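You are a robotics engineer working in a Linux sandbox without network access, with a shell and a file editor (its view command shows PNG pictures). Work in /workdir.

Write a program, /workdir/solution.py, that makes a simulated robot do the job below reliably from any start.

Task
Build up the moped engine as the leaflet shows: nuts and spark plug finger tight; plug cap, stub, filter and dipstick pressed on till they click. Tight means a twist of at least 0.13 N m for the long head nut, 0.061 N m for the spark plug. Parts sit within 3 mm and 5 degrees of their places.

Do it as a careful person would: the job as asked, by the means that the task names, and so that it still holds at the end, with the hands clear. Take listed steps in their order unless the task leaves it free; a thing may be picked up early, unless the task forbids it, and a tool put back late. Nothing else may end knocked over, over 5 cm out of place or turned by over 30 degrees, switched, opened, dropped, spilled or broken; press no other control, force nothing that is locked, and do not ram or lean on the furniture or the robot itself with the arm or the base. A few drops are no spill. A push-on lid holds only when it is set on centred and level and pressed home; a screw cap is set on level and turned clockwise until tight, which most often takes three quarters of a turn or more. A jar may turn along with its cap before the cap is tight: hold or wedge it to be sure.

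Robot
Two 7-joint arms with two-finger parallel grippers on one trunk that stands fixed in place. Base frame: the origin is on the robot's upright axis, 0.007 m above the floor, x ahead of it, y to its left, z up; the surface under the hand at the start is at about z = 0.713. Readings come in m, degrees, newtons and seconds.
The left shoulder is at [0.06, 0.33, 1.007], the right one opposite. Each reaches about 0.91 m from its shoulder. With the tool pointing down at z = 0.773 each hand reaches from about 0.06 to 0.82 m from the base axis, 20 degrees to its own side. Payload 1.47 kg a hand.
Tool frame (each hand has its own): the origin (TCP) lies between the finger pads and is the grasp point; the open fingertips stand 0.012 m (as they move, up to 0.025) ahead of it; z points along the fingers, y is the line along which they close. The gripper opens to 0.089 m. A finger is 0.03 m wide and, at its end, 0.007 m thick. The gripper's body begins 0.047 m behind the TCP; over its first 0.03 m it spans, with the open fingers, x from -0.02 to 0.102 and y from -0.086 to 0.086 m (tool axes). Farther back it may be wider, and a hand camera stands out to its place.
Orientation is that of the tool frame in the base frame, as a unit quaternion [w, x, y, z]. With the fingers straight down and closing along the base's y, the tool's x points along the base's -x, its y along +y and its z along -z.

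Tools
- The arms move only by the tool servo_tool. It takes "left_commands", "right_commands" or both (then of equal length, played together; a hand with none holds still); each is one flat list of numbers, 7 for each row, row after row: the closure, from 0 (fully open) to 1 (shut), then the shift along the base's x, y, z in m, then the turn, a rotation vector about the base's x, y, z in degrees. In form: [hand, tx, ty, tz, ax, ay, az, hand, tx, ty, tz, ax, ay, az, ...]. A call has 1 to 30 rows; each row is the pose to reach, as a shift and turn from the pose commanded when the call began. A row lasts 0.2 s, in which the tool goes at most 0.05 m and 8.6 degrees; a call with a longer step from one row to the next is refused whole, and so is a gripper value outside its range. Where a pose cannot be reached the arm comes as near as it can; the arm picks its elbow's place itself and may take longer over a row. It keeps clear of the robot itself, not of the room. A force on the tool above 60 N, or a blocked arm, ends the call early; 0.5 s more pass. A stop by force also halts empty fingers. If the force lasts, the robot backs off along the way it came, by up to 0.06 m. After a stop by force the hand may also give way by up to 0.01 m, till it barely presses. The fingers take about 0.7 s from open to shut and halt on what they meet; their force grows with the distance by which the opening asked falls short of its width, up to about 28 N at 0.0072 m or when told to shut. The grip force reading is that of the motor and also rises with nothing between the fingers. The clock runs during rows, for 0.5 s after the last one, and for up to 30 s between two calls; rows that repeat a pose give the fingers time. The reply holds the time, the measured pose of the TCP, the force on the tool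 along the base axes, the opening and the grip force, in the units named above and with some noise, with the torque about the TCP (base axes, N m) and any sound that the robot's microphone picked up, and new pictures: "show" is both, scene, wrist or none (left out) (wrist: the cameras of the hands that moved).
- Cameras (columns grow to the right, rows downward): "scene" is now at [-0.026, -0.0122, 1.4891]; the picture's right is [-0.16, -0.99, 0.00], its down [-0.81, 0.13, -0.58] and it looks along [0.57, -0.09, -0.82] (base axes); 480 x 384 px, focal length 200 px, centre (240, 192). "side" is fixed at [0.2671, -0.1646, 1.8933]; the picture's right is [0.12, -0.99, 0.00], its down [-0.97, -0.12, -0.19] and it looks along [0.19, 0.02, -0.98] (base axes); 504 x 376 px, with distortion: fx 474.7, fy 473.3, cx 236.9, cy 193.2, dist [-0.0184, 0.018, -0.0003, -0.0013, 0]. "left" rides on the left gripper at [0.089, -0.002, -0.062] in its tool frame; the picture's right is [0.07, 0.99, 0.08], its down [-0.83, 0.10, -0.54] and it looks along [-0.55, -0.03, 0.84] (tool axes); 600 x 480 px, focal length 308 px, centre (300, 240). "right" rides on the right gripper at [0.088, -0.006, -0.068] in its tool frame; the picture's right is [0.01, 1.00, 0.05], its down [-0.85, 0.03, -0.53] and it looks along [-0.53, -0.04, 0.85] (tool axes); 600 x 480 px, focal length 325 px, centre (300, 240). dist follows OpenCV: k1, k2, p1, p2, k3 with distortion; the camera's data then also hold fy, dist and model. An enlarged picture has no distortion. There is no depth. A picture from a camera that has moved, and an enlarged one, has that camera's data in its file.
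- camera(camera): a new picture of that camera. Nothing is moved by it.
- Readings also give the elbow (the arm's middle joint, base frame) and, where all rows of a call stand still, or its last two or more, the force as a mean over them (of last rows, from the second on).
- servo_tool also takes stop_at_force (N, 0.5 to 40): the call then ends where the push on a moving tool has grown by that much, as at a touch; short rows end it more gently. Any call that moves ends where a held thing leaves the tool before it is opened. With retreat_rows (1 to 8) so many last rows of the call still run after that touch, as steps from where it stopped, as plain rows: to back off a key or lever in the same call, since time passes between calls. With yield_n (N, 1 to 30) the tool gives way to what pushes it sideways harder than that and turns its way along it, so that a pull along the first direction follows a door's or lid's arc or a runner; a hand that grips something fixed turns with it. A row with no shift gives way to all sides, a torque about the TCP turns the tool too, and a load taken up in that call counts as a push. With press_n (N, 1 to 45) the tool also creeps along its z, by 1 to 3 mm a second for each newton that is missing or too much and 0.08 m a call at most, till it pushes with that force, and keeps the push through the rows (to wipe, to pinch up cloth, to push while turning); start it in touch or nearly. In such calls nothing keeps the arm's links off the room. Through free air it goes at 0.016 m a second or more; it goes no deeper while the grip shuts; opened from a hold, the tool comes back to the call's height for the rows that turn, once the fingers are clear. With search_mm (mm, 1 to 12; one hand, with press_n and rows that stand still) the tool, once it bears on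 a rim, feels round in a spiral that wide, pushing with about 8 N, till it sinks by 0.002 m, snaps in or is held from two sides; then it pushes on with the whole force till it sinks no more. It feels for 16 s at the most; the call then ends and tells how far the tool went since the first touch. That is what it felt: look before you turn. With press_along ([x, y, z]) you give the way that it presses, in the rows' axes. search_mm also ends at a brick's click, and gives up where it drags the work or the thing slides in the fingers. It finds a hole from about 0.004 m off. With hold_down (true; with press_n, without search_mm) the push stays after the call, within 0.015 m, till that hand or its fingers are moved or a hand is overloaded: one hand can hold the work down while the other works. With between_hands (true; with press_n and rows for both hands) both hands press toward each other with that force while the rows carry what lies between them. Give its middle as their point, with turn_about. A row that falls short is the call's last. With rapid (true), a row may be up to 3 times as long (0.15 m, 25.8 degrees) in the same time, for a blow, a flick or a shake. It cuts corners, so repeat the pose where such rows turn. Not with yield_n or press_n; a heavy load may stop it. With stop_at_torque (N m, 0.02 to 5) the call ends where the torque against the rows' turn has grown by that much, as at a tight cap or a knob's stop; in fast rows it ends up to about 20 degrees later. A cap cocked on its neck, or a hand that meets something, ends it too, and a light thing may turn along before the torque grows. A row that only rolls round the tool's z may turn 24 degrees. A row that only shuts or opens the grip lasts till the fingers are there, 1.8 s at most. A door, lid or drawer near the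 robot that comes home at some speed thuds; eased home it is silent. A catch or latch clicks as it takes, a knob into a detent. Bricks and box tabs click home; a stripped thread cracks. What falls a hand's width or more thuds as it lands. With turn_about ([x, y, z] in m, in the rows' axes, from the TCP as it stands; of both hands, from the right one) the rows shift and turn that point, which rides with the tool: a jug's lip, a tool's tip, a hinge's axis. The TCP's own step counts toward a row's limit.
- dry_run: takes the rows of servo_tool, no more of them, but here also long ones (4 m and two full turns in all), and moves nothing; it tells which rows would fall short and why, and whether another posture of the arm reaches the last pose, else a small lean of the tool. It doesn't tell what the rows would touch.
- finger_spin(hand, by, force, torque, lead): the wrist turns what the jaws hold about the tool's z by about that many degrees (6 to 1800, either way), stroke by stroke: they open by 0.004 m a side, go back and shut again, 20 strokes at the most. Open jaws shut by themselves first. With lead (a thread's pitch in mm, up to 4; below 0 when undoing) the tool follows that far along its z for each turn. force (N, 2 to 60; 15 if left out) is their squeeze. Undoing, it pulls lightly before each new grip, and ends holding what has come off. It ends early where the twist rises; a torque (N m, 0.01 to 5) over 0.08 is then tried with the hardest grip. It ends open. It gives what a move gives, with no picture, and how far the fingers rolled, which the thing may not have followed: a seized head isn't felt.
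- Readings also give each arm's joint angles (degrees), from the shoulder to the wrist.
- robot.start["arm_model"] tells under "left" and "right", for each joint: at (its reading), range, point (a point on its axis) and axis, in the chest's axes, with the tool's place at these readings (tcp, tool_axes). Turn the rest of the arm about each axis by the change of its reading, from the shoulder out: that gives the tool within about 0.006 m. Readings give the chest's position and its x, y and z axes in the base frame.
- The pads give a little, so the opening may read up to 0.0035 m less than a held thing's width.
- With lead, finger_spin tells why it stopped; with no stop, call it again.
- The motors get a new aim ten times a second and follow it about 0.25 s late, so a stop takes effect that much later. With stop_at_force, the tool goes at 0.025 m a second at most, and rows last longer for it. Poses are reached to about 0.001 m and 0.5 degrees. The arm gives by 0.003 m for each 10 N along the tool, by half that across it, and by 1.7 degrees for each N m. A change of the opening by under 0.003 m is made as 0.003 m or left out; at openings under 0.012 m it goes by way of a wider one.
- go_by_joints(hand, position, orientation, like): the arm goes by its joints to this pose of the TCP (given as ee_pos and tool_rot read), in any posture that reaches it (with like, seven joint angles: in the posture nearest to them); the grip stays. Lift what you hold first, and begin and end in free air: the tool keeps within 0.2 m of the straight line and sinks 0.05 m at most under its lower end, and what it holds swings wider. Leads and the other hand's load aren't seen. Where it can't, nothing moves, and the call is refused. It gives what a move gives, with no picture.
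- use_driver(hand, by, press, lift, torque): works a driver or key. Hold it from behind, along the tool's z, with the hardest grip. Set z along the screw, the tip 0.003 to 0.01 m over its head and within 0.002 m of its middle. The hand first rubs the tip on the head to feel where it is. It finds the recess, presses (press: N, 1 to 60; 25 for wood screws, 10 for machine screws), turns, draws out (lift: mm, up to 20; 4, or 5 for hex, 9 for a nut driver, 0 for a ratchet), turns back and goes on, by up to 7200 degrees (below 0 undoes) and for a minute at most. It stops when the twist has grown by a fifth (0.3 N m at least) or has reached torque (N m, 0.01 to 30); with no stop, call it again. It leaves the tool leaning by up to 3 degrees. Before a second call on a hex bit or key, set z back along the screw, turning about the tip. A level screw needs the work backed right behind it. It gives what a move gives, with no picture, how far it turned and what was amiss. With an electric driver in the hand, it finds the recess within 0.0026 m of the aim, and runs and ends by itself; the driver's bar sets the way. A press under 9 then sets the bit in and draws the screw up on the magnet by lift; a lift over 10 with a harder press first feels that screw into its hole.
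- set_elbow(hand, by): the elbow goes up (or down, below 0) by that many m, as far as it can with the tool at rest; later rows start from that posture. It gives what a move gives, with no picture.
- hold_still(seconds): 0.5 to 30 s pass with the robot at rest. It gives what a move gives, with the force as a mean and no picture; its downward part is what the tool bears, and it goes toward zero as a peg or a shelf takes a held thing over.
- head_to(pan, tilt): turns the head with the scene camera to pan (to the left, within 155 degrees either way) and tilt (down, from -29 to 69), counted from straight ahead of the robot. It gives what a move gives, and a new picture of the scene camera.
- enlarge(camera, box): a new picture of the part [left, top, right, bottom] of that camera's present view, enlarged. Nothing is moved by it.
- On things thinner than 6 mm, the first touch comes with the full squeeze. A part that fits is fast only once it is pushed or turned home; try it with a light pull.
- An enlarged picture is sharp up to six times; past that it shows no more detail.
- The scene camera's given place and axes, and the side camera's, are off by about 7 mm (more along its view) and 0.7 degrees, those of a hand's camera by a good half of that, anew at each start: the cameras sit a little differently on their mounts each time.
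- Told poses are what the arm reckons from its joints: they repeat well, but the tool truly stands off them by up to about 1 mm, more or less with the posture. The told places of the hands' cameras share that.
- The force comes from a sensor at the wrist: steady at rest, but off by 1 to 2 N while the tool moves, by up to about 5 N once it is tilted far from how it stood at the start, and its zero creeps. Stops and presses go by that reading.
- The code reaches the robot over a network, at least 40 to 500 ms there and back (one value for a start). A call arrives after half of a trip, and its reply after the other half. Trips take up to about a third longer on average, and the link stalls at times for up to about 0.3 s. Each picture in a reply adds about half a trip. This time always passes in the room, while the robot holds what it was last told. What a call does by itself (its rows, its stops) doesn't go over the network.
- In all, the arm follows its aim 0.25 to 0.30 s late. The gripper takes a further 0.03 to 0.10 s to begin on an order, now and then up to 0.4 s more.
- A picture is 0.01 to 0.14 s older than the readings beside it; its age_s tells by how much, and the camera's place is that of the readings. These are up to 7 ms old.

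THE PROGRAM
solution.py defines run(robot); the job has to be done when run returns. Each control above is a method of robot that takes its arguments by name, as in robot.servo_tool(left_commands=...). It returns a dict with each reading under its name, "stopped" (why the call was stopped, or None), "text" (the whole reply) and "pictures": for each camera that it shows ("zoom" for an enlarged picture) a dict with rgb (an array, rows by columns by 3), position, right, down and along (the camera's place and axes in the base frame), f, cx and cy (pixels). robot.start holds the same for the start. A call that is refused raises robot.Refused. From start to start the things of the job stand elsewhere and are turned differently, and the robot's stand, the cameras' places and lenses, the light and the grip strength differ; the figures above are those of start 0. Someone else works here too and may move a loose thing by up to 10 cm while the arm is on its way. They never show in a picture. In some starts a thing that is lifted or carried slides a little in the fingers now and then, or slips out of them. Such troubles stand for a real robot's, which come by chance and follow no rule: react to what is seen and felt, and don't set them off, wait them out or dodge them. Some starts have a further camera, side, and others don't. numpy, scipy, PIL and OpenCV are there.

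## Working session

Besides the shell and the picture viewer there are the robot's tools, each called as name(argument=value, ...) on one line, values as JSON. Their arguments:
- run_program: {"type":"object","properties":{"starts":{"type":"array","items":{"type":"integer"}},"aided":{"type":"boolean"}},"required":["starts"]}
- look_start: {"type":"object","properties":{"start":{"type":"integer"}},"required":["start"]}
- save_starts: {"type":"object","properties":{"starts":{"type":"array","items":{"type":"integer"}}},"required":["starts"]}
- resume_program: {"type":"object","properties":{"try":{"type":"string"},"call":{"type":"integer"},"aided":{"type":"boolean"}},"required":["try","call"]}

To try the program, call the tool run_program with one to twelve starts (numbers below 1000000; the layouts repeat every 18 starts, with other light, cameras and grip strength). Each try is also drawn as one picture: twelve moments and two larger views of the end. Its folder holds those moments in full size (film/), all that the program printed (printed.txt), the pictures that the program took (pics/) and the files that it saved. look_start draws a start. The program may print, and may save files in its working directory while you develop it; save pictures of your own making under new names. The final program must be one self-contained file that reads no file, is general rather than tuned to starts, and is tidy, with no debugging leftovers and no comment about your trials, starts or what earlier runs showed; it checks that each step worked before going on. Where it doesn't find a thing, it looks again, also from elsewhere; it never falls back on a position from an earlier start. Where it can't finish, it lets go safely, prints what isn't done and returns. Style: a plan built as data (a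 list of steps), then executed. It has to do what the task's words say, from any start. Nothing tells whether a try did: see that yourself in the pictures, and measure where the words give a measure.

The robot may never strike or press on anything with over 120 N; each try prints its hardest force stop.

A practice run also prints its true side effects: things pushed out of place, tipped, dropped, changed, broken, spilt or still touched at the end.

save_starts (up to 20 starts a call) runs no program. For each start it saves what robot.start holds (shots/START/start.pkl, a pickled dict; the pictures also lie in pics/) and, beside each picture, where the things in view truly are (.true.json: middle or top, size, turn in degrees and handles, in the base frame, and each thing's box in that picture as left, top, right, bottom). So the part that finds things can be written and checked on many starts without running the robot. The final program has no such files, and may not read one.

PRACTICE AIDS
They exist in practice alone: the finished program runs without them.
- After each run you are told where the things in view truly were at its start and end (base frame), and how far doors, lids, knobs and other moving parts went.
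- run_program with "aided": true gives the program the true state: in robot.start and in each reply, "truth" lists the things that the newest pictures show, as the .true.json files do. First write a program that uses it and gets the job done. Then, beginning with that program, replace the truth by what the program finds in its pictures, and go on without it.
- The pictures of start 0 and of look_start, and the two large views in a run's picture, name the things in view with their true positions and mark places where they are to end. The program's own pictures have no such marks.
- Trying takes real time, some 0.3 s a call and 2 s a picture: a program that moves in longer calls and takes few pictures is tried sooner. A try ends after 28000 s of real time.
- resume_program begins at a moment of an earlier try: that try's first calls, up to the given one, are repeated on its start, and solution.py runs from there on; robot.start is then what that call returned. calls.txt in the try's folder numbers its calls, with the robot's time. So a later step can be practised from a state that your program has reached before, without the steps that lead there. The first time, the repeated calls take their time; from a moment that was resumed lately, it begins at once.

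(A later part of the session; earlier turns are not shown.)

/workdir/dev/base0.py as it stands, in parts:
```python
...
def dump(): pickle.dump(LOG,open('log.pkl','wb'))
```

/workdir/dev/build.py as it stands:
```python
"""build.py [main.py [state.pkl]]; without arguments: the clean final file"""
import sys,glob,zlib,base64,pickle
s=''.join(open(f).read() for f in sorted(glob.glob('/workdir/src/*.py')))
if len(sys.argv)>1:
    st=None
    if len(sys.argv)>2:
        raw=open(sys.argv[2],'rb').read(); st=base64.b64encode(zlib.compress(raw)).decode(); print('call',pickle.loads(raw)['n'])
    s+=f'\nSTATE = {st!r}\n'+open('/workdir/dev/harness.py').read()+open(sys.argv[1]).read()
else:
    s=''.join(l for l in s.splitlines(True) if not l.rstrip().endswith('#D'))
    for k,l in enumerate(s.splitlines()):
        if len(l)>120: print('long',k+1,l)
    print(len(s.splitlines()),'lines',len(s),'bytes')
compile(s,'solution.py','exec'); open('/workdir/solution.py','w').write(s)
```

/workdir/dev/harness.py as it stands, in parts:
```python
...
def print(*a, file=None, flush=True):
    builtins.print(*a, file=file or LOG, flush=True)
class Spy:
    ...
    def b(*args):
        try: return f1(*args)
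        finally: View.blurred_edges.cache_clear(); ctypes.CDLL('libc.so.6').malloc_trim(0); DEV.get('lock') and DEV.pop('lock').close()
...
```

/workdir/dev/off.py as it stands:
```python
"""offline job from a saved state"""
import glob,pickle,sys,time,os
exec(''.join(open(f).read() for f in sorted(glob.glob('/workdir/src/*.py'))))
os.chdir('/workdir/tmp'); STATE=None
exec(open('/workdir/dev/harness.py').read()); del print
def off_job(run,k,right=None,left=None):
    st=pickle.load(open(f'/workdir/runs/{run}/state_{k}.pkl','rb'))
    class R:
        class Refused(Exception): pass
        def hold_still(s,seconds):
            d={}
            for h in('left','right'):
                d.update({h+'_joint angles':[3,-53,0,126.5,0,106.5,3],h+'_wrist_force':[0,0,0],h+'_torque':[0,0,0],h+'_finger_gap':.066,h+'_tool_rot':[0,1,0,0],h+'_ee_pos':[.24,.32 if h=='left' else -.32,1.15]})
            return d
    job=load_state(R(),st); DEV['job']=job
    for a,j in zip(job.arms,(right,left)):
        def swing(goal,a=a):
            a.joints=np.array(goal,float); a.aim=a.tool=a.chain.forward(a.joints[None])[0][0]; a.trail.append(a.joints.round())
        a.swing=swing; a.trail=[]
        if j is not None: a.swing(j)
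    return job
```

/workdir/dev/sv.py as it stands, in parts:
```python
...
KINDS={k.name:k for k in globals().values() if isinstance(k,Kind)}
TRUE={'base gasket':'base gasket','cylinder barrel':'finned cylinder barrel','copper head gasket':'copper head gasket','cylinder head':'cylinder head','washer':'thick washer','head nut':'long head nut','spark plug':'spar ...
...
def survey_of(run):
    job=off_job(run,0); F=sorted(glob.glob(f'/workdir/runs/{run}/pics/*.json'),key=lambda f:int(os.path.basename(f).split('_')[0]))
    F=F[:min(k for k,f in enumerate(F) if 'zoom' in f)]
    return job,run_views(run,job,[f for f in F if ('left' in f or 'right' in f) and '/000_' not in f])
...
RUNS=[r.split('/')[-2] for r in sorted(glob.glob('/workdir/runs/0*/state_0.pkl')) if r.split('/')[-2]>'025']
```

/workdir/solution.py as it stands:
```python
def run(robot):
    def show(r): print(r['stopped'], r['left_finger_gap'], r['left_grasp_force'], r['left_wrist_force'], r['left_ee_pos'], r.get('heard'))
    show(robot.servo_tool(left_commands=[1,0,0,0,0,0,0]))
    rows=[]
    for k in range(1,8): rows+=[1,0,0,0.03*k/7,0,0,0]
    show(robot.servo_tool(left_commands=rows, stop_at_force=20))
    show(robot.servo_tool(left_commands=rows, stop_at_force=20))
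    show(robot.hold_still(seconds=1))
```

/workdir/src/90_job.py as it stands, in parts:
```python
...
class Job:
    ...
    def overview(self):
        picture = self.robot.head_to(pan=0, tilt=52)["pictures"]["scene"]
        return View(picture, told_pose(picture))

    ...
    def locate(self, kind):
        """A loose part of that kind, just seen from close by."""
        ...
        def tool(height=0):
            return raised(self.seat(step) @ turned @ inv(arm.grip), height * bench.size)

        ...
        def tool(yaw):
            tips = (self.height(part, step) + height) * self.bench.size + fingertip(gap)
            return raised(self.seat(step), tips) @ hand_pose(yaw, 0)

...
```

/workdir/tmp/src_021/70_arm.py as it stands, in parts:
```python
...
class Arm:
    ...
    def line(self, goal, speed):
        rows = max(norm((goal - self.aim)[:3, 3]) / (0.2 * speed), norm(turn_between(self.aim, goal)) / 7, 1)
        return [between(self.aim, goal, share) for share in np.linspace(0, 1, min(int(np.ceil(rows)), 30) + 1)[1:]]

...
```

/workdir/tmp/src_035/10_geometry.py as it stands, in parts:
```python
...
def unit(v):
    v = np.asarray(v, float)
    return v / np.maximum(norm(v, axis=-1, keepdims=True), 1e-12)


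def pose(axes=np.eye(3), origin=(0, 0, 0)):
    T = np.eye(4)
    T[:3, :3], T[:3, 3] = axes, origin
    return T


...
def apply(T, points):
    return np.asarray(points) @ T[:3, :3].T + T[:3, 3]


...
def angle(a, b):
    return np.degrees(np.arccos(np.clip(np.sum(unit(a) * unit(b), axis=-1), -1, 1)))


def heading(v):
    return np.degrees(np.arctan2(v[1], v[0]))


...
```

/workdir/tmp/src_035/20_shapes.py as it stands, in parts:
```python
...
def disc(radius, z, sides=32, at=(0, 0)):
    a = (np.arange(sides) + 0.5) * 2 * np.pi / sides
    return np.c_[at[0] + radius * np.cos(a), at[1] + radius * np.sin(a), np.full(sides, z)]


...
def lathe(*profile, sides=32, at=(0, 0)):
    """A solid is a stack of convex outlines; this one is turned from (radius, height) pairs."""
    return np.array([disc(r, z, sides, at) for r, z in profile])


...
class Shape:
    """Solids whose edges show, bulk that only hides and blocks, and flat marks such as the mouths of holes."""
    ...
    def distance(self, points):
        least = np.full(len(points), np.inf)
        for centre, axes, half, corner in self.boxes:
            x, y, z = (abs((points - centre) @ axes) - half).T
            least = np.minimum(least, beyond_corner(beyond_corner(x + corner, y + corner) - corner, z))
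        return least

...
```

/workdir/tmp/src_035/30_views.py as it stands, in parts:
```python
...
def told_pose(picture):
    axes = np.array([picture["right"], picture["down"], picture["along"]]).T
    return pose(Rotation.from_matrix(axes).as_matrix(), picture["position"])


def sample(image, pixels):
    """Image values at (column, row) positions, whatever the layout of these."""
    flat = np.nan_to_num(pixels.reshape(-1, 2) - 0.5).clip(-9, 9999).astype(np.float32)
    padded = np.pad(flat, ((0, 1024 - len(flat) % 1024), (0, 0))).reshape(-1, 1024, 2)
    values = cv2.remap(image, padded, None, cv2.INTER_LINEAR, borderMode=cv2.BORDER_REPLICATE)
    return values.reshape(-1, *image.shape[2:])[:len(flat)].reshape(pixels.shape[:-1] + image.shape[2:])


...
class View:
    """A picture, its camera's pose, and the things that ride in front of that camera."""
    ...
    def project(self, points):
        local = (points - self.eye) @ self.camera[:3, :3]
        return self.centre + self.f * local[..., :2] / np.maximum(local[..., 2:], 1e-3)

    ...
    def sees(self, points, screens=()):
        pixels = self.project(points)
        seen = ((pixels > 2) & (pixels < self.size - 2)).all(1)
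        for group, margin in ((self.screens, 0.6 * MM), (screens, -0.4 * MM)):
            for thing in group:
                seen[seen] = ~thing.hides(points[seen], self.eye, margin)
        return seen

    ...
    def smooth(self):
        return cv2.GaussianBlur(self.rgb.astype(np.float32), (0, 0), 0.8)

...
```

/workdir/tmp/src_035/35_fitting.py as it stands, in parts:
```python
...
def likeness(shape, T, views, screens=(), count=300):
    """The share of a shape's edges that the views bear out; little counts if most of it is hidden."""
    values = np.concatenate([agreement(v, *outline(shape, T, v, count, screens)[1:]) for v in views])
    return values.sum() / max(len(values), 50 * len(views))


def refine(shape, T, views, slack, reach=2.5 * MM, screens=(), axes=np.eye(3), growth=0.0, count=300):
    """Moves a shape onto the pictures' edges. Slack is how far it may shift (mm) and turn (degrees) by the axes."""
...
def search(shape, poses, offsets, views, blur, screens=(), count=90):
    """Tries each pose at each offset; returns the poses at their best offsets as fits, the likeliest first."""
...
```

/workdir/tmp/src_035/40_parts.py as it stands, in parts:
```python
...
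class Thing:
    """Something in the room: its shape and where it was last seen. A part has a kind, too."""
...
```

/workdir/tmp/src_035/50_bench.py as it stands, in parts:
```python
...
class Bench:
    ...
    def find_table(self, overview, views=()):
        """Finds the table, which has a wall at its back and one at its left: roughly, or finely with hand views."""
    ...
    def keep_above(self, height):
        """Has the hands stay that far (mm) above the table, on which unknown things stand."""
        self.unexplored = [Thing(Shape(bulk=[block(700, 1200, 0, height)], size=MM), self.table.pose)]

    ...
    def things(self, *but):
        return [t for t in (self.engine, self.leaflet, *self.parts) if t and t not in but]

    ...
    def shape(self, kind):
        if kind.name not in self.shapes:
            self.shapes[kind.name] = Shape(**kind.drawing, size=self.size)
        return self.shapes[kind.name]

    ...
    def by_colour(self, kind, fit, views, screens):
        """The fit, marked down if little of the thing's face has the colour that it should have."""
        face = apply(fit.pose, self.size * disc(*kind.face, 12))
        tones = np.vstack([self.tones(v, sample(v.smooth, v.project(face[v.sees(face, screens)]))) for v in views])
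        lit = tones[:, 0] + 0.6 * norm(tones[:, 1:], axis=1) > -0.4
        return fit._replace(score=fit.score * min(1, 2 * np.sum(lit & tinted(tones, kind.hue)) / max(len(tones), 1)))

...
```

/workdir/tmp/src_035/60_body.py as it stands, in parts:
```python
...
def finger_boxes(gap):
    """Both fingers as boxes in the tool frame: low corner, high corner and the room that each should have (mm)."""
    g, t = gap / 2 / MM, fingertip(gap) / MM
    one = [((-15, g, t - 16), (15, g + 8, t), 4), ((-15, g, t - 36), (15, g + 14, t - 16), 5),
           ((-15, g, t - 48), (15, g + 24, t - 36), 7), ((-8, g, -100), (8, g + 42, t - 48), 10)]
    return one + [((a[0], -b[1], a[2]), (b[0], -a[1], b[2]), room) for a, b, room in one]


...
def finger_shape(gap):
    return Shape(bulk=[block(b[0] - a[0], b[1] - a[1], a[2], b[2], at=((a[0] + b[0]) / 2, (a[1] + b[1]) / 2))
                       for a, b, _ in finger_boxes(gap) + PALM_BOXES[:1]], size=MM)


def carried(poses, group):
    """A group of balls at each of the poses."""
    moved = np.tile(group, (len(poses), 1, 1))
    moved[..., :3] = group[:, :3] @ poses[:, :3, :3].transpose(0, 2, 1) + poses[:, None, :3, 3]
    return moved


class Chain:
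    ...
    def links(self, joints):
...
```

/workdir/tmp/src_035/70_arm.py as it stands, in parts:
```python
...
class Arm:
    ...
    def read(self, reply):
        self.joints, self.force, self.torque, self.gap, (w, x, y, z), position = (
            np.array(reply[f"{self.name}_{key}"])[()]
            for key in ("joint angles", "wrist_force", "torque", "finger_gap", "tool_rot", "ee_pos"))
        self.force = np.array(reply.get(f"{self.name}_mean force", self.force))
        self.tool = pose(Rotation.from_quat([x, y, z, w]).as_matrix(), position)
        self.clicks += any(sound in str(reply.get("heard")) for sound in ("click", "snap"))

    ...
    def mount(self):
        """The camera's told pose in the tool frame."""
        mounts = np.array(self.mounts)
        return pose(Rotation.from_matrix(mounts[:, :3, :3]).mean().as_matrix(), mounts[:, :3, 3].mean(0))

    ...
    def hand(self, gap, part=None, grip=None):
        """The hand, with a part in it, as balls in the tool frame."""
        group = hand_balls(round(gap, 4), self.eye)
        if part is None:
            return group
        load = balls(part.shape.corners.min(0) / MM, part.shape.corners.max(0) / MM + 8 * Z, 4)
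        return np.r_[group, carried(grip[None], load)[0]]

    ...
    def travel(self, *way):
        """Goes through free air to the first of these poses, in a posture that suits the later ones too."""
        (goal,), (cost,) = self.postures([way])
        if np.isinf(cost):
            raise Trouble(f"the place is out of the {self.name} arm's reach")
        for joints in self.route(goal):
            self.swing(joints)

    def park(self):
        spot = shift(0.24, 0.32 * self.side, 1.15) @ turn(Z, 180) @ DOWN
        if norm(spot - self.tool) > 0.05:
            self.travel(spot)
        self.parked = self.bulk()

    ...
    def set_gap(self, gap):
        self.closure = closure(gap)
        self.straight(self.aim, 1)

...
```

```bash
cd /workdir && cat >> dev/sv.py <<'E'
def load_note(f):
    d=pickle.load(open(f,'rb')); d['V']=[View(v,v['camera'],[Thing(finger_shape(round(v['gap'],4)),v['tool'])]) for v in d['views']]; return d
def arm_of(job,v): return min(job.arms,key=lambda a:norm(v.screens[0].pose@a.mount@a.fix-v.camera))
E
cat > tmp/r2.py <<'E'
exec(open('/workdir/dev/sv.py').read())
out=[]
for run in RUNS[int(sys.argv[1])::2]:
    F=sorted(glob.glob(f'/workdir/runs/{run}/n*locate.pkl')+glob.glob(f'/workdir/runs/{run}/n*again.pkl'))
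    if not F: continue
    job,V=survey_of(run); b=job.bench
    G={}
    for v in V: b.tones(v,v.smooth[0]); G.setdefault(arm_of(job,v).name,[]).append(v.ground)
    G={k:np.median(g,0) for k,g in G.items()}
    for f in F:
        d=load_note(f); kind=KINDS[d['kind']]; sh=b.shape(kind); T=d['fit'][0]
        tr=[t for t in d['truth'] or [] if t['name']==TRUE[kind.name]]
        dist=min([norm(np.array(t['centre'])-apply(T,sh.middle)) for t in tr],default=9)
        raw=likeness(sh,T,d['V'],b.fixtures)
        for v in d['V']: v.ground=G[arm_of(job,v).name]
        col=b.by_colour(kind,Fit(T,1,1),d['V'],b.fixtures).score
        face = apply(T, b.size * disc(*kind.face, 12))
        tones = np.vstack([b.tones(v, sample(v.smooth, v.project(face[v.sees(face, b.fixtures)]))) for v in d['V']])
        out.append((f[14:-4],d['tag'],kind.name,dist/MM,raw,col,np.median(tones,0) if len(tones) else np.zeros(3),angle(T[:3,2],Z),d['fit'][1]))
pickle.dump(out,open(f'/workdir/tmp/r2_{sys.argv[1]}.pkl','wb'))
E
export OMP_NUM_THREADS=1; (python tmp/r2.py 0 & python tmp/r2.py 1; wait) 2>&1 | tail -5
cat > tmp/r3.py <<'E'
import pickle,numpy as np
np.set_printoptions(suppress=True,linewidth=200,precision=2)
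o=sum((pickle.load(open(f'/workdir/tmp/r2_{k}.pkl','rb')) for k in (0,1)),[])
for k in sorted({x[2] for x in o}):
    P=[x for x in o if x[2]==k and x[3]<3.5]; N=[x for x in o if x[2]==k and x[3]>=8]
    t=np.array([x[6] for x in P]); c=t[:,1]+1j*t[:,2]
    print(k,len(P),'raw',np.percentile([x[4] for x in P],[0,5,50]),'col',np.percentile([x[5] for x in P],[0,5,20]),'L',np.percentile(t[:,0],[0,5,95]),'C',np.percentile(abs(c),[0,5,95,100]),'H',np.percentile(np.angle(c,deg=True)%360,[0,5,95,100]).round())
    if N: print('   neg one',np.sort([x[4]*x[5] for x in N if x[1]=='locate'])[::-1][:6],'two',np.sort([x[4]*x[5] for x in N if x[1]=='again'])[::-1][:6],'pos two',np.sort([x[4]*x[5] for x in P if x[1]=='again'])[:6])
E
python tmp/r3.py
```

```text
air filter 16 raw [0.83 0.86 0.94] col [1. 1. 1.] L [0.05 0.11 0.39] C [0.03 0.03 0.13 0.13] H [ 19.  32. 190. 223.]
   neg one [0.14 0.12 0.11 0.1  0.09 0.08] two [0.07] pos two [0.89 0.9 ]
base gasket 69 raw [0.47 0.62 0.95] col [0.18 0.7  1.  ] L [-0.7  -0.63  0.18] C [0.21 0.3  0.51 0.55] H [164. 166. 183. 188.]
   neg one [0.35 0.33 0.33 0.31 0.28 0.27] two [0.33 0.06 0.06] pos two [0.89 0.9  0.91]
copper head gasket 28 raw [0.9  0.91 0.96] col [1. 1. 1.] L [-0.23 -0.17  0.15] C [0.66 0.68 0.91 0.93] H [34. 34. 56. 56.]
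   neg one [0.63 0.54 0.46 0.46 0.43 0.43] two [] pos two []
cylinder barrel 38 raw [0.89 0.91 0.94] col [1. 1. 1.] L [0.08 0.25 0.54] C [0.01 0.02 0.13 0.14] H [  1.  16. 209. 347.]
   neg one [0.22 0.17 0.13 0.13 0.13 0.12] two [] pos two [0.91 0.94]
cylinder head 28 raw [0.85 0.85 0.88] col [1. 1. 1.] L [0.1  0.11 0.41] C [0.02 0.03 0.13 0.13] H [ 14.  18. 288. 360.]
   neg one [0.25 0.03] two [0.05] pos two [0.85 0.86]
dipstick 7 raw [0.77 0.78 0.8 ] col [1. 1. 1.] L [-0.07 -0.07  0.12] C [0.56 0.57 0.78 0.79] H [235. 235. 239. 239.]
   neg one [0.84 0.84 0.84 0.83 0.82 0.81] two [0.] pos two [0.77 0.8 ]
head nut 161 raw [0.47 0.61 0.79] col [1. 1. 1.] L [-0.03  0.03  0.41] C [0.   0.01 0.14 0.16] H [  0.   5. 348. 359.]
   neg one [0.19 0.09 0.06 0.02 0.01 0.01] two [0.42 0.18 0.02 0.01 0.01 0.01] pos two [0.62 0.63 0.64 0.64 0.67 0.69]
intake stub 103 raw [0.11 0.39 0.6 ] col [1. 1. 1.] L [-0.34 -0.14  0.48] C [0.01 0.04 0.12 0.12] H [  6.  15. 153. 355.]
   neg one [0.17 0.07 0.06 0.01] two [0.16 0.11 0.09 0.02] pos two [0.39 0.41 0.43 0.44 0.45 0.48]
plug cap 37 raw [0.44 0.54 0.95] col [1. 1. 1.] L [-0.31 -0.24  0.11] C [0.87 0.94 1.38 1.43] H [15. 15. 35. 39.]
   neg one [0.43 0.39 0.   0.  ] two [] pos two [0.53 0.76 0.78]
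spark plug 29 raw [0.64 0.64 0.7 ] col [1. 1. 1.] L [0.22 0.33 0.78] C [0.   0.01 0.11 0.15] H [  3.  10. 273. 336.]
   neg one [0.39 0.39 0.36 0.34 0.3  0.18] two [] pos two [0.65 0.71 0.71 0.72]
washer 110 raw [0.18 0.59 0.79] col [1. 1. 1.] L [-0.17 -0.06  0.27] C [0.28 0.41 0.67 0.75] H [46. 47. 75. 80.]
   neg one [0.79 0.66 0.65 0.65 0.65 0.64] two [0.71 0.62 0.56 0.55 0.55 0.53] pos two [0.68 0.74 0.75 0.82 0.83]
```

```bash
cd /workdir && cat > tmp/r4.py <<'E'
exec(open('/workdir/dev/sv.py').read())
job=off_job('035_start73',11,left=[60.1, 54.4, -1.0, 76.5, -53.0, 54.0, 113.6]); b=job.bench; a=job.arms[1]
L=a.chain.links(a.joints[None])[0]
for l in L:
    d=[(round((t.distance(l[None,:3])[0]-l[3])/MM),t.kind.name if t.kind else 'engine/leaf') for t in b.things()]
    print(l.round(3),min(d))
H=carried(a.tool[None],a.hand(0.0248))[0]
for t in b.things():
    d=t.distance(H[:,:3])-H[:,3]; k=d.argmin()
    if d[k]<0.04: print(t.kind and t.kind.name,round(d[k]/MM,1),a.hand(0.0248)[k].round(3),(apply(inv(b.engine.pose),H[k,:3])/b.size).round())
print((apply(inv(a.tool)@b.engine.pose,np.array([[156,32,90],[156,-32,90],[47,23,201],[47,-23,201],[24,22,221],[24,-22,221]])*b.size)/MM).round())
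E
python tmp/r4.py; ls runs/035_start73/ | grep -v ^n0; ls runs/035_start73/film
```

```text
[0.04  0.244 1.054 0.06  0.06 ] (348, 'gasket rest')
[0.112 0.21  1.1   0.062 0.06 ] (297, 'head nut')
[0.153 0.168 1.141 0.058 0.06 ] (274, 'head nut')
[0.195 0.097 1.135 0.058 0.06 ] (223, 'head nut')
[0.251 0.13  1.136 0.058 0.06 ] (193, 'head nut')
[0.285 0.072 1.18  0.055 0.06 ] (205, 'head nut')
[0.286 0.02  1.14  0.055 0.06 ] (172, 'head nut')
[ 0.288 -0.031  1.1    0.055  0.06 ] (152, 'engine/leaf')
[ 0.315 -0.081  1.073  0.055  0.06 ] (130, 'cylinder head')
[ 0.377 -0.127  1.064  0.048  0.06 ] (132, 'cylinder head')
[ 0.404 -0.178  1.009  0.055  0.06 ] (127, 'cylinder head')
[ 0.354 -0.168  0.969  0.055  0.06 ] (111, 'cylinder head')
[ 0.36  -0.24   0.944  0.052  0.06 ] (122, 'engine/leaf')
[ 0.398 -0.226  0.899  0.058  0.06 ] (70, 'engine/leaf')
None 9.8 [ 0.    -0.046 -0.044  0.008  0.01 ] [178.  36.  79.]
head nut 16.2 [-0.013 -0.014  0.022  0.002  0.004] [197.  77.  23.]
[[  11.  -70.  -50.]
 [ -36.  -91.  -92.]
 [ 108. -180. -117.]
 [  75. -196. -148.]
 [ 127. -203. -128.]
 [  95. -218. -157.]]
calls.txt
film
film.png
log.txt
pics
printed.txt
solution.py
spy.txt
state_0.pkl
state_1.pkl
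state_10.pkl
state_11.pkl
state_12.pkl
state_13.pkl
state_14.pkl
state_2.pkl
state_3.pkl
state_4.pkl
state_5.pkl
state_6.pkl
state_7.pkl
state_8.pkl
state_9.pkl
00_0s.png
01_42s.png
02_99s.png
03_203s.png
04_322s.png
05_504s.png
06_738s.png
07_1056s.png
08_1357s.png
09_1734s.png
10_2188s.png
11_2597s.png
```

```bash
cd /workdir; python -c "
import cv2
a=cv2.imread('runs/035_start73/film/08_1357s.png'); print(a.shape); cv2.imwrite('tmp/a.png',cv2.resize(a,None,fx=1400/a.shape[1],fy=1400/a.shape[1],interpolation=cv2.INTER_CUBIC))"
```

```text
(400, 640, 3)
```

View /workdir/tmp/a.png

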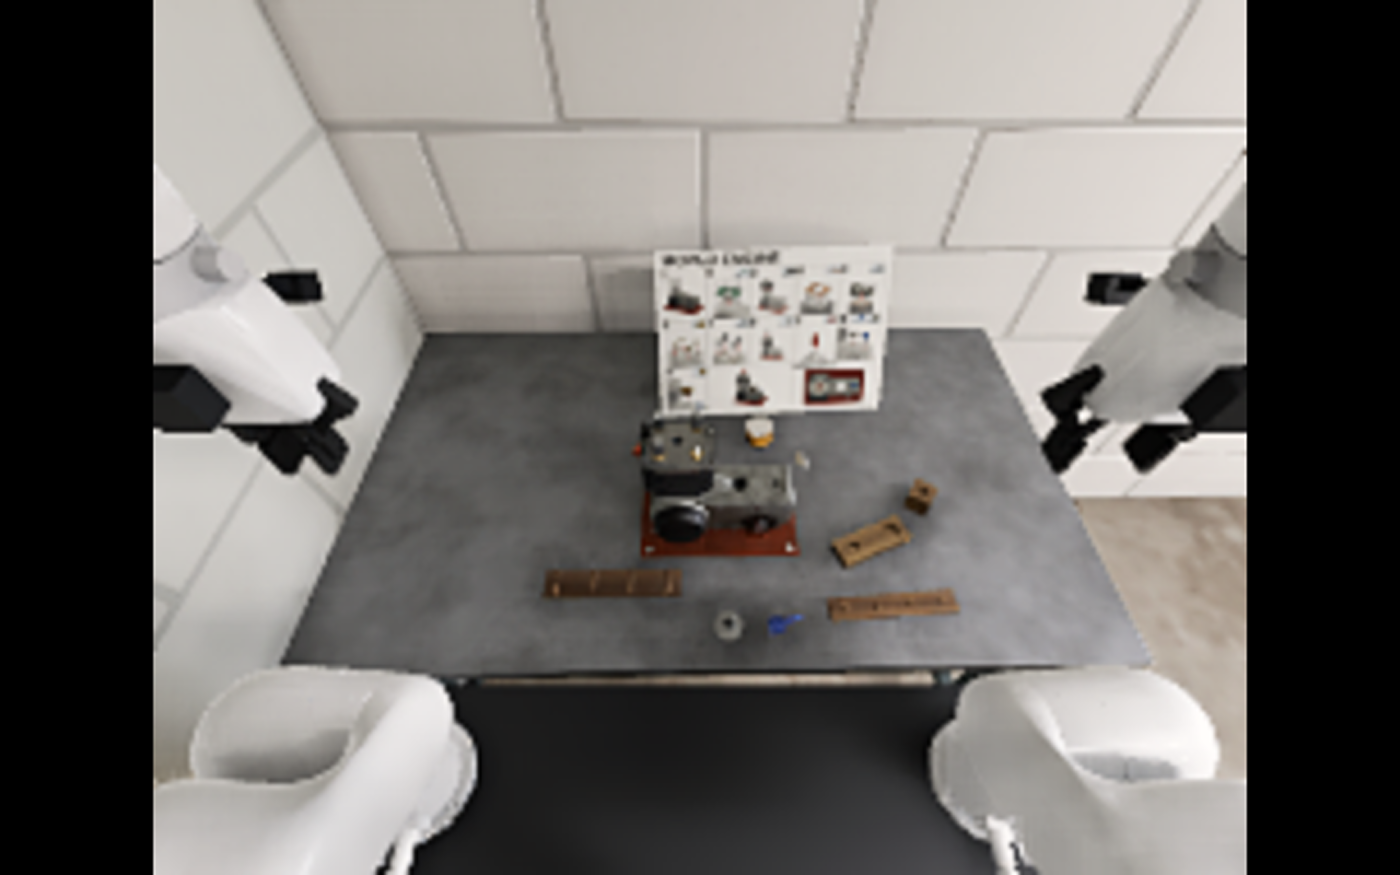

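```bash
cd /workdir && cat > dev/m_hand.py <<'E'
def run(robot):
    job=Job(robot); b=job.bench; b.find_table(job.overview()); b.keep_above(220)
    for a in job.arms: a.park()
    a=job.arms[0]; out=[]
    v=job.overview(); p=np.array([0.42,-0.12,1.2]); d=unit(p-v.eye)
    # tool x along the line of sight, fingers pointing to the left
    z=unit(np.cross(Z,d)); 
    for x in (d,):
        T=pose(np.c_[x,np.cross(z,x),z],p); a.travel(T)
        pic=robot.head_to(pan=float(heading(d))-5,tilt=float(angle(d,Z)-90))['pictures']['scene']; v=View(pic,told_pose(pic))
        c=v.project(apply(a.tool,[[0,0,-0.06]]))[0]
        for g in (0,0.025,0.045,0.0887):
            a.set_gap(g); pic=robot.enlarge(camera='scene',box=[c[0]-50,c[1]-40,c[0]+50,c[1]+40])['pictures']['zoom']; out.append((a.gap,a.tool,pic))
    pickle.dump(out,open('hand.pkl','wb'))
E
python dev/build.py dev/m_hand.py
```

```text
(no output)
```

run_program(starts=[73], aided=true)

```text
start 73: the program ran to its end; ended at 23 s after 15 calls; force stops 0; side effects: none; picture: runs/037_start73/film.png
truly, at the start (base frame, m): base gasket middle [0.307, 0.076, 0.733], turned 108.0 degrees; finned cylinder barrel middle [0.43, 0.151, 0.749], turned -53.0 degrees; copper head gasket middle [0.307, 0.188, 0.733], turned 70.0 degrees; cylinder head middle [0.513, 0.287, 0.732], turned 152.0 degrees; thick washer middle [0.271, -0.206, 0.734], turned -57.0 degrees; thick washer middle [0.275, -0.253, 0.734], turned 84.0 degrees; thick washer middle [0.278, -0.3, 0.734], turned -103.0 degrees; thick washer middle [0.282, -0.348, 0.734], turned -70.0 degrees; long head nut middle [0.561, -0.231, 0.722], turned 142.0 degrees; long head nut middle [0.314, -0.019, 0.722], turned 25.0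 degrees; long head nut middle [0.605, -0.21, 0.722], turned 96.0 degrees; long head nut middle [0.537, -0.176, 0.722], turned -124.0 degrees; spark plug middle [0.574, -0.01, 0.724], turned 72.0 degrees; spark plug cap middle [0.55, 0.094, 0.726], turned -102.0 degrees; intake stub middle [0.244, -0.037, 0.73], turned 101.0 degrees; air filter middle [0.581, -0.101, 0.739], turned 18.0 degrees
truly, at the end (base frame, m): base gasket middle [0.307, 0.076, 0.733], turned 108.0 degrees; finned cylinder barrel middle [0.43, 0.151, 0.749], turned -53.0 degrees; copper head gasket middle [0.307, 0.188, 0.733], turned 70.0 degrees; cylinder head middle [0.513, 0.287, 0.732], turned 152.0 degrees; thick washer middle [0.271, -0.206, 0.734], turned -57.0 degrees; thick washer middle [0.275, -0.253, 0.734], turned 84.0 degrees; thick washer middle [0.278, -0.3, 0.734], turned -103.0 degrees; thick washer middle [0.282, -0.348, 0.734], turned -70.0 degrees; long head nut middle [0.561, -0.231, 0.722], turned 142.0 degrees; long head nut middle [0.314, -0.019, 0.722], turned 25.0 degrees; long head nut middle [0.605, -0.21, 0.722], turned 96.0 degrees; long head nut middle [0.537, -0.176, 0.722], turned -124.0 degrees; spark plug middle [0.574, -0.01, 0.724], turned 72.0 degrees; spark plug cap middle [0.55, 0.094, 0.726], turned -102.0 degrees; intake stub middle [0.244, -0.037, 0.73], turned 101.0 degrees; air filter middle [0.581, -0.101, 0.739], turned 18.0 degrees
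```

```bash
cd /workdir && cat > tmp/r5.py <<'E'
exec(open('/workdir/dev/sv.py').read())
ims=[]
for gap,T,p in pickle.load(open('/workdir/runs/037_start73/hand.pkl','rb')):
    v=View(p,told_pose(p)); s=4
    zz,yy=np.mgrid[-150:40:1/s,-100:100:1/s]
    cells=apply(T,np.dstack([0*zz-8,yy,zz])*MM)
    im=(255*(sample(v.smooth,v.project(cells))/255)**0.55).astype('u1').copy()
    for y in range(-100,100,10): cv2.line(im,((y+100)*s,0),((y+100)*s,8 if y%50 else 20),(255,255,0))
    for a,b,_ in finger_boxes(gap)+PALM_BOXES: cv2.rectangle(im,(int((a[1]+100)*s),int((a[2]+150)*s)),(int((b[1]+100)*s),int((b[2]+150)*s)),(0,255,0))
    ims.append(im)
cv2.imwrite('/workdir/tmp/a.png',np.vstack([np.hstack(ims[:2]),np.hstack(ims[2:])])[...,::-1])
E
python tmp/r5.py
```

```text
(no output)
```

View /workdir/tmp/a.png

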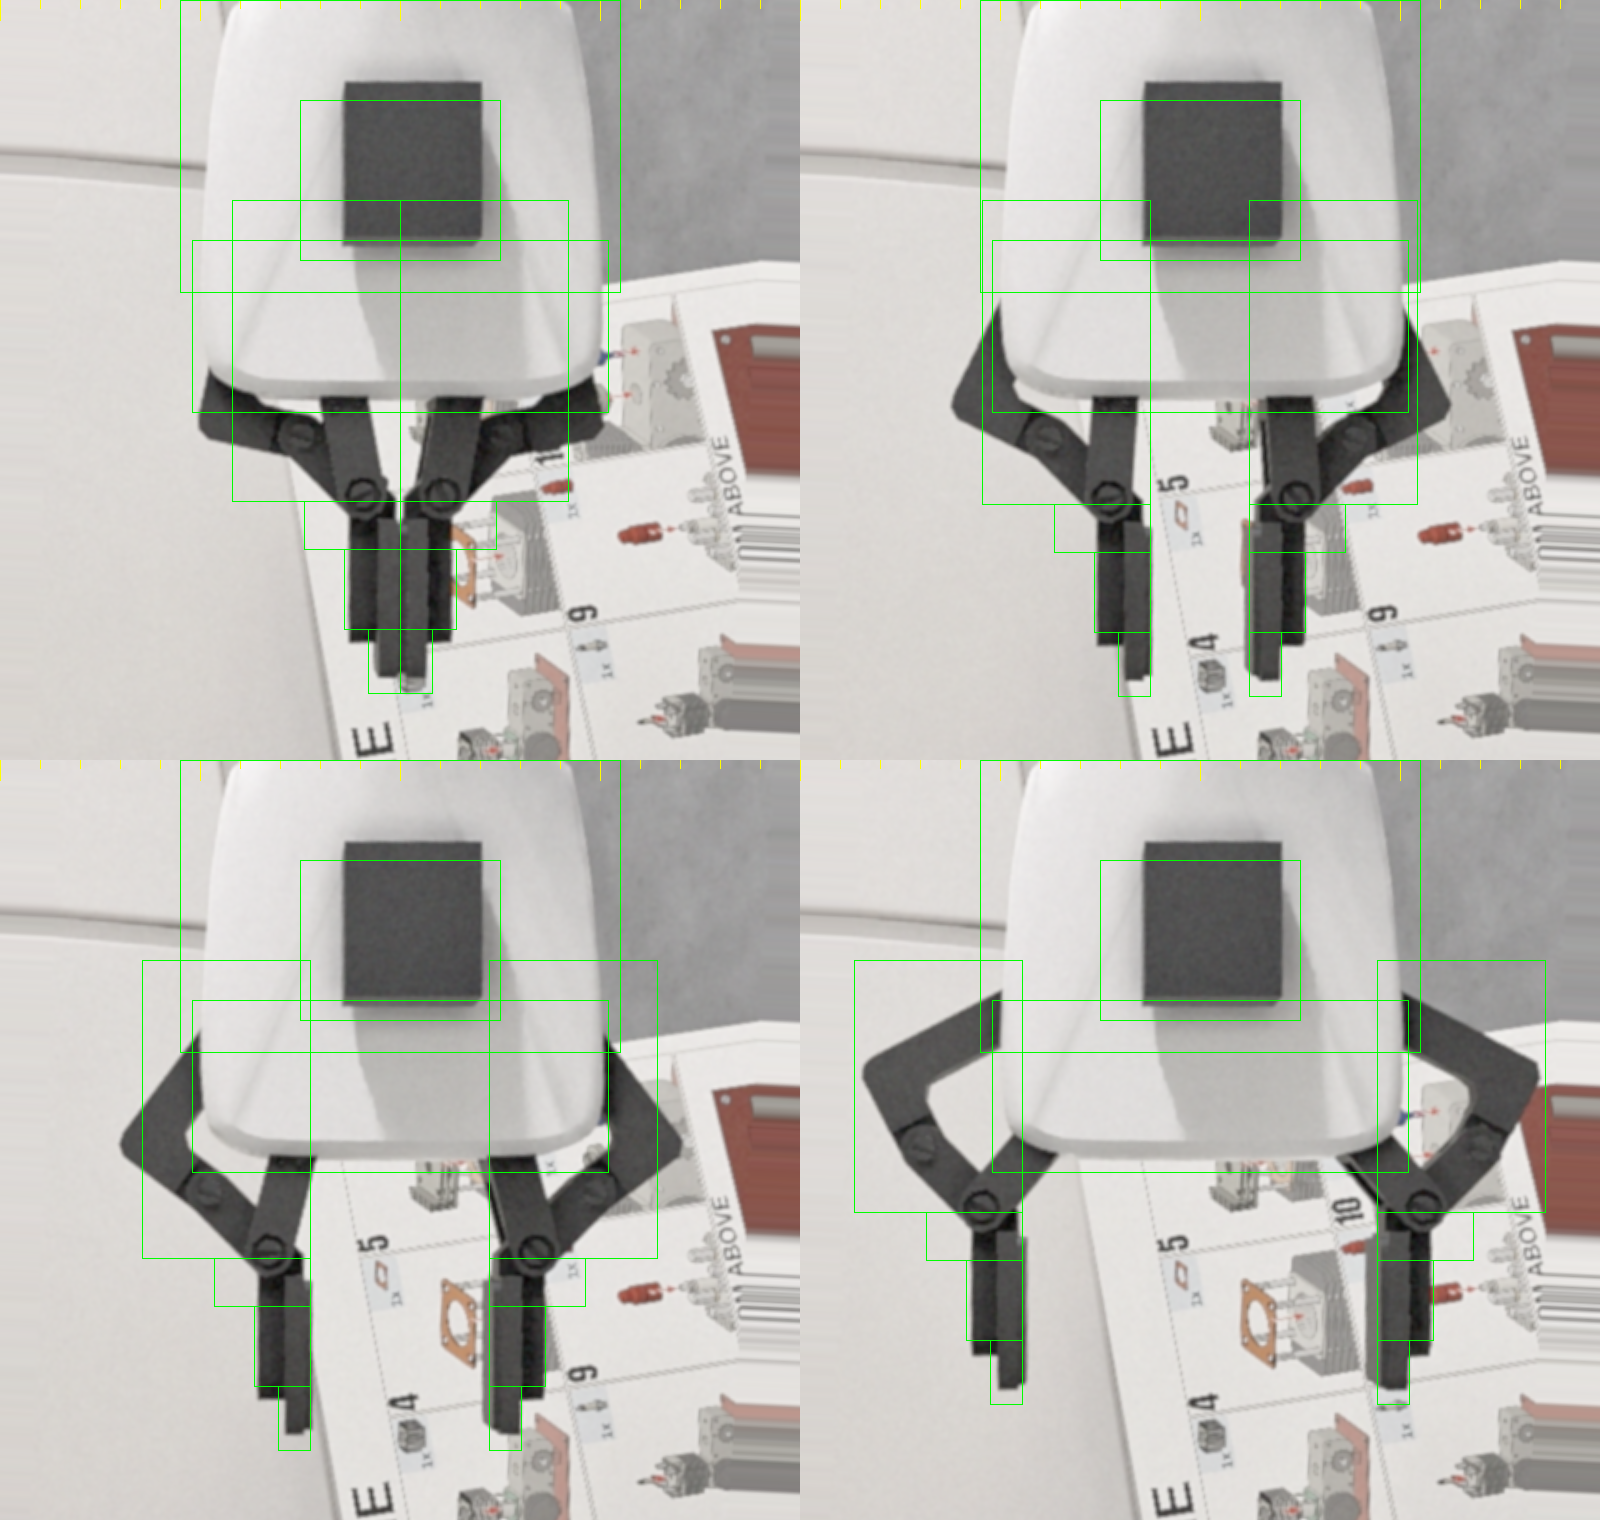

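```bash
cd /workdir && cat > tmp/r6.py <<'E'
import re,glob,pickle,numpy as np
np.set_printoptions(suppress=True,precision=3)
for d in sorted(glob.glob('/workdir/runs/0[23]*/spy.txt')):
    L=open(d).read().splitlines()
    try: e=pickle.load(open(d[:-7]+'state_0.pkl','rb'))['engine']
    except: continue
    pos=lambda l:np.array(eval(re.search(r"'ee_pos': (\[[^]]*\])",l).group(1)))
    last=-9
    for k,l in enumerate(L):
        if 'left the tool' in l and k>last+4:
            last=k; g=re.search(r"'finger_gap': ([0-9.]+)",l).group(1)
            print(d.split('/')[-2],l.split()[:3],pos(l),'from engine',((np.linalg.inv(e)@np.r_[pos(l),1])[:3]*1000).round(),g,'thud' in l)
E
python tmp/r6.py
```

```text
021_start18 ['472', '1276.4', 'servo_tool'] [ 0.536 -0.151  0.866] from engine [ 90.   0. 152.] 0.004 False
021_start18 ['503', '1318.0', 'servo_tool'] [ 0.535 -0.15   0.867] from engine [ 90.  -0. 154.] 0.004 False
021_start18 ['529', '1352.0', 'servo_tool'] [ 0.538 -0.15   0.852] from engine [ 90.   2. 139.] 0.004 False
021_start33 ['440', '1303.0', 'servo_tool'] [ 0.499 -0.033  1.02 ] from engine [ -0.   1. 307.] 0.0039 False
025_start24 ['490', '1006.2', 'go_by_joints'] [0.628 0.217 0.97 ] from engine [-93. 123. 257.] 0.0 True
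025_start29 ['570', '1514.5', 'servo_tool'] [0.44  0.28  0.767] from engine [-218.  -41.   49.] 0.0 False
026_start44 ['97', '204.8', 'servo_tool'] [0.523 0.326 0.823] from engine [-196.   -9.  100.] 0.0 False
029_start58 ['117', '260.9', 'go_by_joints'] [ 0.479 -0.11   0.804] from engine [ 201. -136.   85.] 0.0 False
029_start59 ['140', '284.1', 'servo_tool'] [0.494 0.166 0.87 ] from engine [ -1.   4. 153.] 0.0437 False
029_start59 ['195', '376.9', 'servo_tool'] [0.494 0.165 0.87 ] from engine [  1.   4. 153.] 0.0437 False
032_start59 ['163', '373.6', 'servo_tool'] [0.49  0.164 0.901] from engine [  2.   0. 183.] 0.0429 False
035_start75 ['109', '264.8', 'servo_tool'] [0.439 0.485 0.812] from engine [-261.  -20.   96.] 0.0486 False
035_start75 ['573', '1453.7', 'go_by_joints'] [0.345 0.154 1.125] from engine [  67. -125.  409.] 0.0032 True
035_start75 ['778', '2228.7', 'servo_tool'] [ 0.63  -0.073  0.784] from engine [303. 153.  68.] 0.0248 False
035_start75 ['942', '2588.4', 'go_by_joints'] [ 0.489 -0.126  0.796] from engine [351.  10.  80.] 0.0248 False
035_start76 ['103', '253.3', 'servo_tool'] [0.46  0.064 0.818] from engine [  25. -138.   98.] 0.044 False
035_start77 ['65', '153.5', 'go_by_joints'] [0.474 0.373 0.854] from engine [-209.   -3.  135.] 0.0433 False
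035_start77 ['466', '1131.1', 'servo_tool'] [ 0.366 -0.011  0.77 ] from engine [ 168. -135.   52.] 0.0013 False
035_start81 ['177', '390.9', 'servo_tool'] [0.632 0.007 0.919] from engine [  0.  -1. 194.] 0.0448 False
035_start81 ['254', '527.9', 'servo_tool'] [0.751 0.455 0.786] from engine [-458.   68.   61.] 0.048 False
035_start81 ['620', '1377.4', 'go_by_joints'] [ 0.602 -0.367  0.807] from engine [375.  11.  82.] 0.004 False
035_start82 ['359', '663.3', 'go_by_joints'] [ 0.598 -0.13   0.911] from engine [160. -45. 191.] 0.0027 True
035_start82 ['463', '855.7', 'go_by_joints'] [ 0.646 -0.101  0.905] from engine [136.   5. 185.] 0.0011 True
```

```bash
cd /workdir && cat > tmp/r7.py <<'E'
exec(open('/workdir/dev/sv.py').read())
job=off_job('035_start75',14); b=job.bench
N=[load_note(f) for f in sorted(glob.glob('/workdir/runs/035_start75/n0[89]*again.pkl')+glob.glob('/workdir/runs/035_start75/n0[89]*hover.pkl'))]
N=[d for d in N if d['fit'][1]>0.3]
def sc(*prof):
    sh=Shape(solids=[lathe(*prof)],marks=[disc(6.9,29)],size=b.size)
    s=[refine(sh,d['fit'][0],d['V'],(3,3,2,4,4,8),2.5*MM).score for d in N]; print(prof[:3],np.mean(s).round(3),np.min(s).round(2))
rest=(18, 9.6), (18, 19.4), (9.9, 19.4), (9.9, 25), (8.8, 29)
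sc((11.5,0),(11.5,9.6),*rest)
for r0 in (6.6,7,7.4):
  for r1,z1 in ((11.5,5),(11.8,5),(11.8,5.5),(11.8,4.5),(12.1,5)): sc((r0,0),(r1,z1),(r1,9.6),*rest)
E
python tmp/r7.py; cat tmp/ed.py
```

```text
((11.5, 0), (11.5, 9.6), (18, 9.6)) 0.576 0.34
((6.6, 0), (11.5, 5), (11.5, 9.6)) 0.612 0.45
((6.6, 0), (11.8, 5), (11.8, 9.6)) 0.678 0.52
((6.6, 0), (11.8, 5.5), (11.8, 9.6)) 0.622 0.5
((6.6, 0), (11.8, 4.5), (11.8, 9.6)) 0.669 0.5
((6.6, 0), (12.1, 5), (12.1, 9.6)) 0.683 0.52
((7, 0), (11.5, 5), (11.5, 9.6)) 0.622 0.52
((7, 0), (11.8, 5), (11.8, 9.6)) 0.702 0.52
((7, 0), (11.8, 5.5), (11.8, 9.6)) 0.648 0.51
((7, 0), (11.8, 4.5), (11.8, 9.6)) 0.673 0.5
((7, 0), (12.1, 5), (12.1, 9.6)) 0.71 0.51
((7.4, 0), (11.5, 5), (11.5, 9.6)) 0.608 0.45
((7.4, 0), (11.8, 5), (11.8, 9.6)) 0.67 0.5
((7.4, 0), (11.8, 5.5), (11.8, 9.6)) 0.618 0.49
((7.4, 0), (11.8, 4.5), (11.8, 9.6)) 0.668 0.48
((7.4, 0), (12.1, 5), (12.1, 9.6)) 0.671 0.48
import re
def sub(f,a,b,n=1):
    p='/workdir/src/'+f; s=open(p).read(); assert s.count(a)>=1,(f,a); assert n==0 or s.count(a)==n,(f,a,s.count(a)); open(p,'w').write(s.replace(a,b))
def cut(f,a,b,new):
    p='/workdir/src/'+f; s=open(p).read(); i=s.index(a); j=s.index(b,i) if b else len(s); open(p,'w').write(s[:i]+new+s[j:])
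```

```bash
cd /workdir && cat >> tmp/r3.py <<'E'
print()
for x in o:
    if x[3]<3.5 and (x[5]<1 or x[4]<0.6) and x[2]!='intake stub' or x[2]=='washer' and x[3]>8 and x[4]*x[5]>0.67: print(x[0],x[2],round(x[3],1),round(x[4],2),round(x[5],2),x[6])
E
python tmp/r3.py | sed -n '/^$/,$p'; cat runs/0[23]*/spy.txt | grep -o "'heard': '[^']*'" | sort | uniq -c
```

```text
029_start55/n0241_053_locate washer 1.6 0.47 1 [0.1  0.25 0.31]
029_start66/n0115_018_locate base gasket 0.9 0.71 0.44 [-0.69 -0.33  0.03]
029_start66/n0127_020_locate base gasket 0.6 0.76 0.5 [-0.67 -0.33  0.03]
029_start66/n0170_028_locate base gasket 0.5 0.65 0.18 [-0.64 -0.31  0.03]
029_start66/n0182_030_locate base gasket 0.4 0.77 0.33 [-0.7  -0.33  0.04]
035_start75/n0499_111_locate head nut 2.3 0.47 1 [0.17 0.06 0.  ]
035_start82/n0384_082_locate washer 200.8 0.79 1 [0.24 0.17 0.37]
035_start82/n0389_083_again washer 200.8 0.71 1 [0.23 0.21 0.36]
035_start82/n0508_104_locate head nut 1.3 0.58 1 [ 0.3   0.04 -0.07]
035_start82/n0641_136_locate head nut 1.3 0.59 1 [ 0.39  0.04 -0.07]
025_start24/n0270_049_locate washer 3.4 0.18 1 [0.05 0.16 0.24]
025_start34/n0319_075_locate head nut 1.6 0.53 1 [ 0.27  0.01 -0.02]
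025_start34/n0374_088_locate head nut 1.6 0.53 1 [ 0.28  0.   -0.01]
026_start44/n0569_135_locate plug cap 2.8 0.44 1 [0.14 0.99 0.43]
027_start45/n0382_062_locate washer 0.3 0.57 1 [-0.05  0.33  0.36]
027_start45/n0427_068_locate washer 1.2 0.51 1 [0.02 0.33 0.37]
027_start45/n0539_081_locate washer 0.6 0.57 1 [0.09 0.33 0.36]
027_start48/n0075_004_locate base gasket 2.4 0.47 1 [-0.05 -0.5   0.13]
029_start59/n0156_024_locate base gasket 1.0 0.57 1 [-0.05 -0.38  0.07]
029_start59/n0186_028_locate base gasket 0.4 0.52 1 [-0.1  -0.39  0.07]
029_start64/n0154_031_locate washer 1.7 0.58 1 [0.21 0.16 0.39]
029_start64/n0454_087_locate head nut 1.8 0.5 1 [ 0.26 -0.09 -0.07]
035_start81/n1054_222_locate plug cap 3.0 0.54 1 [-0.2   1.03  0.34]
035_start81/n1058_223_again plug cap 1.5 0.53 1 [-0.21  0.98  0.32]
      6 'heard': 'pop'
     51 'heard': 'snap'
     20 'heard': 'thud'
      1 'heard': 'thud, thud'
```

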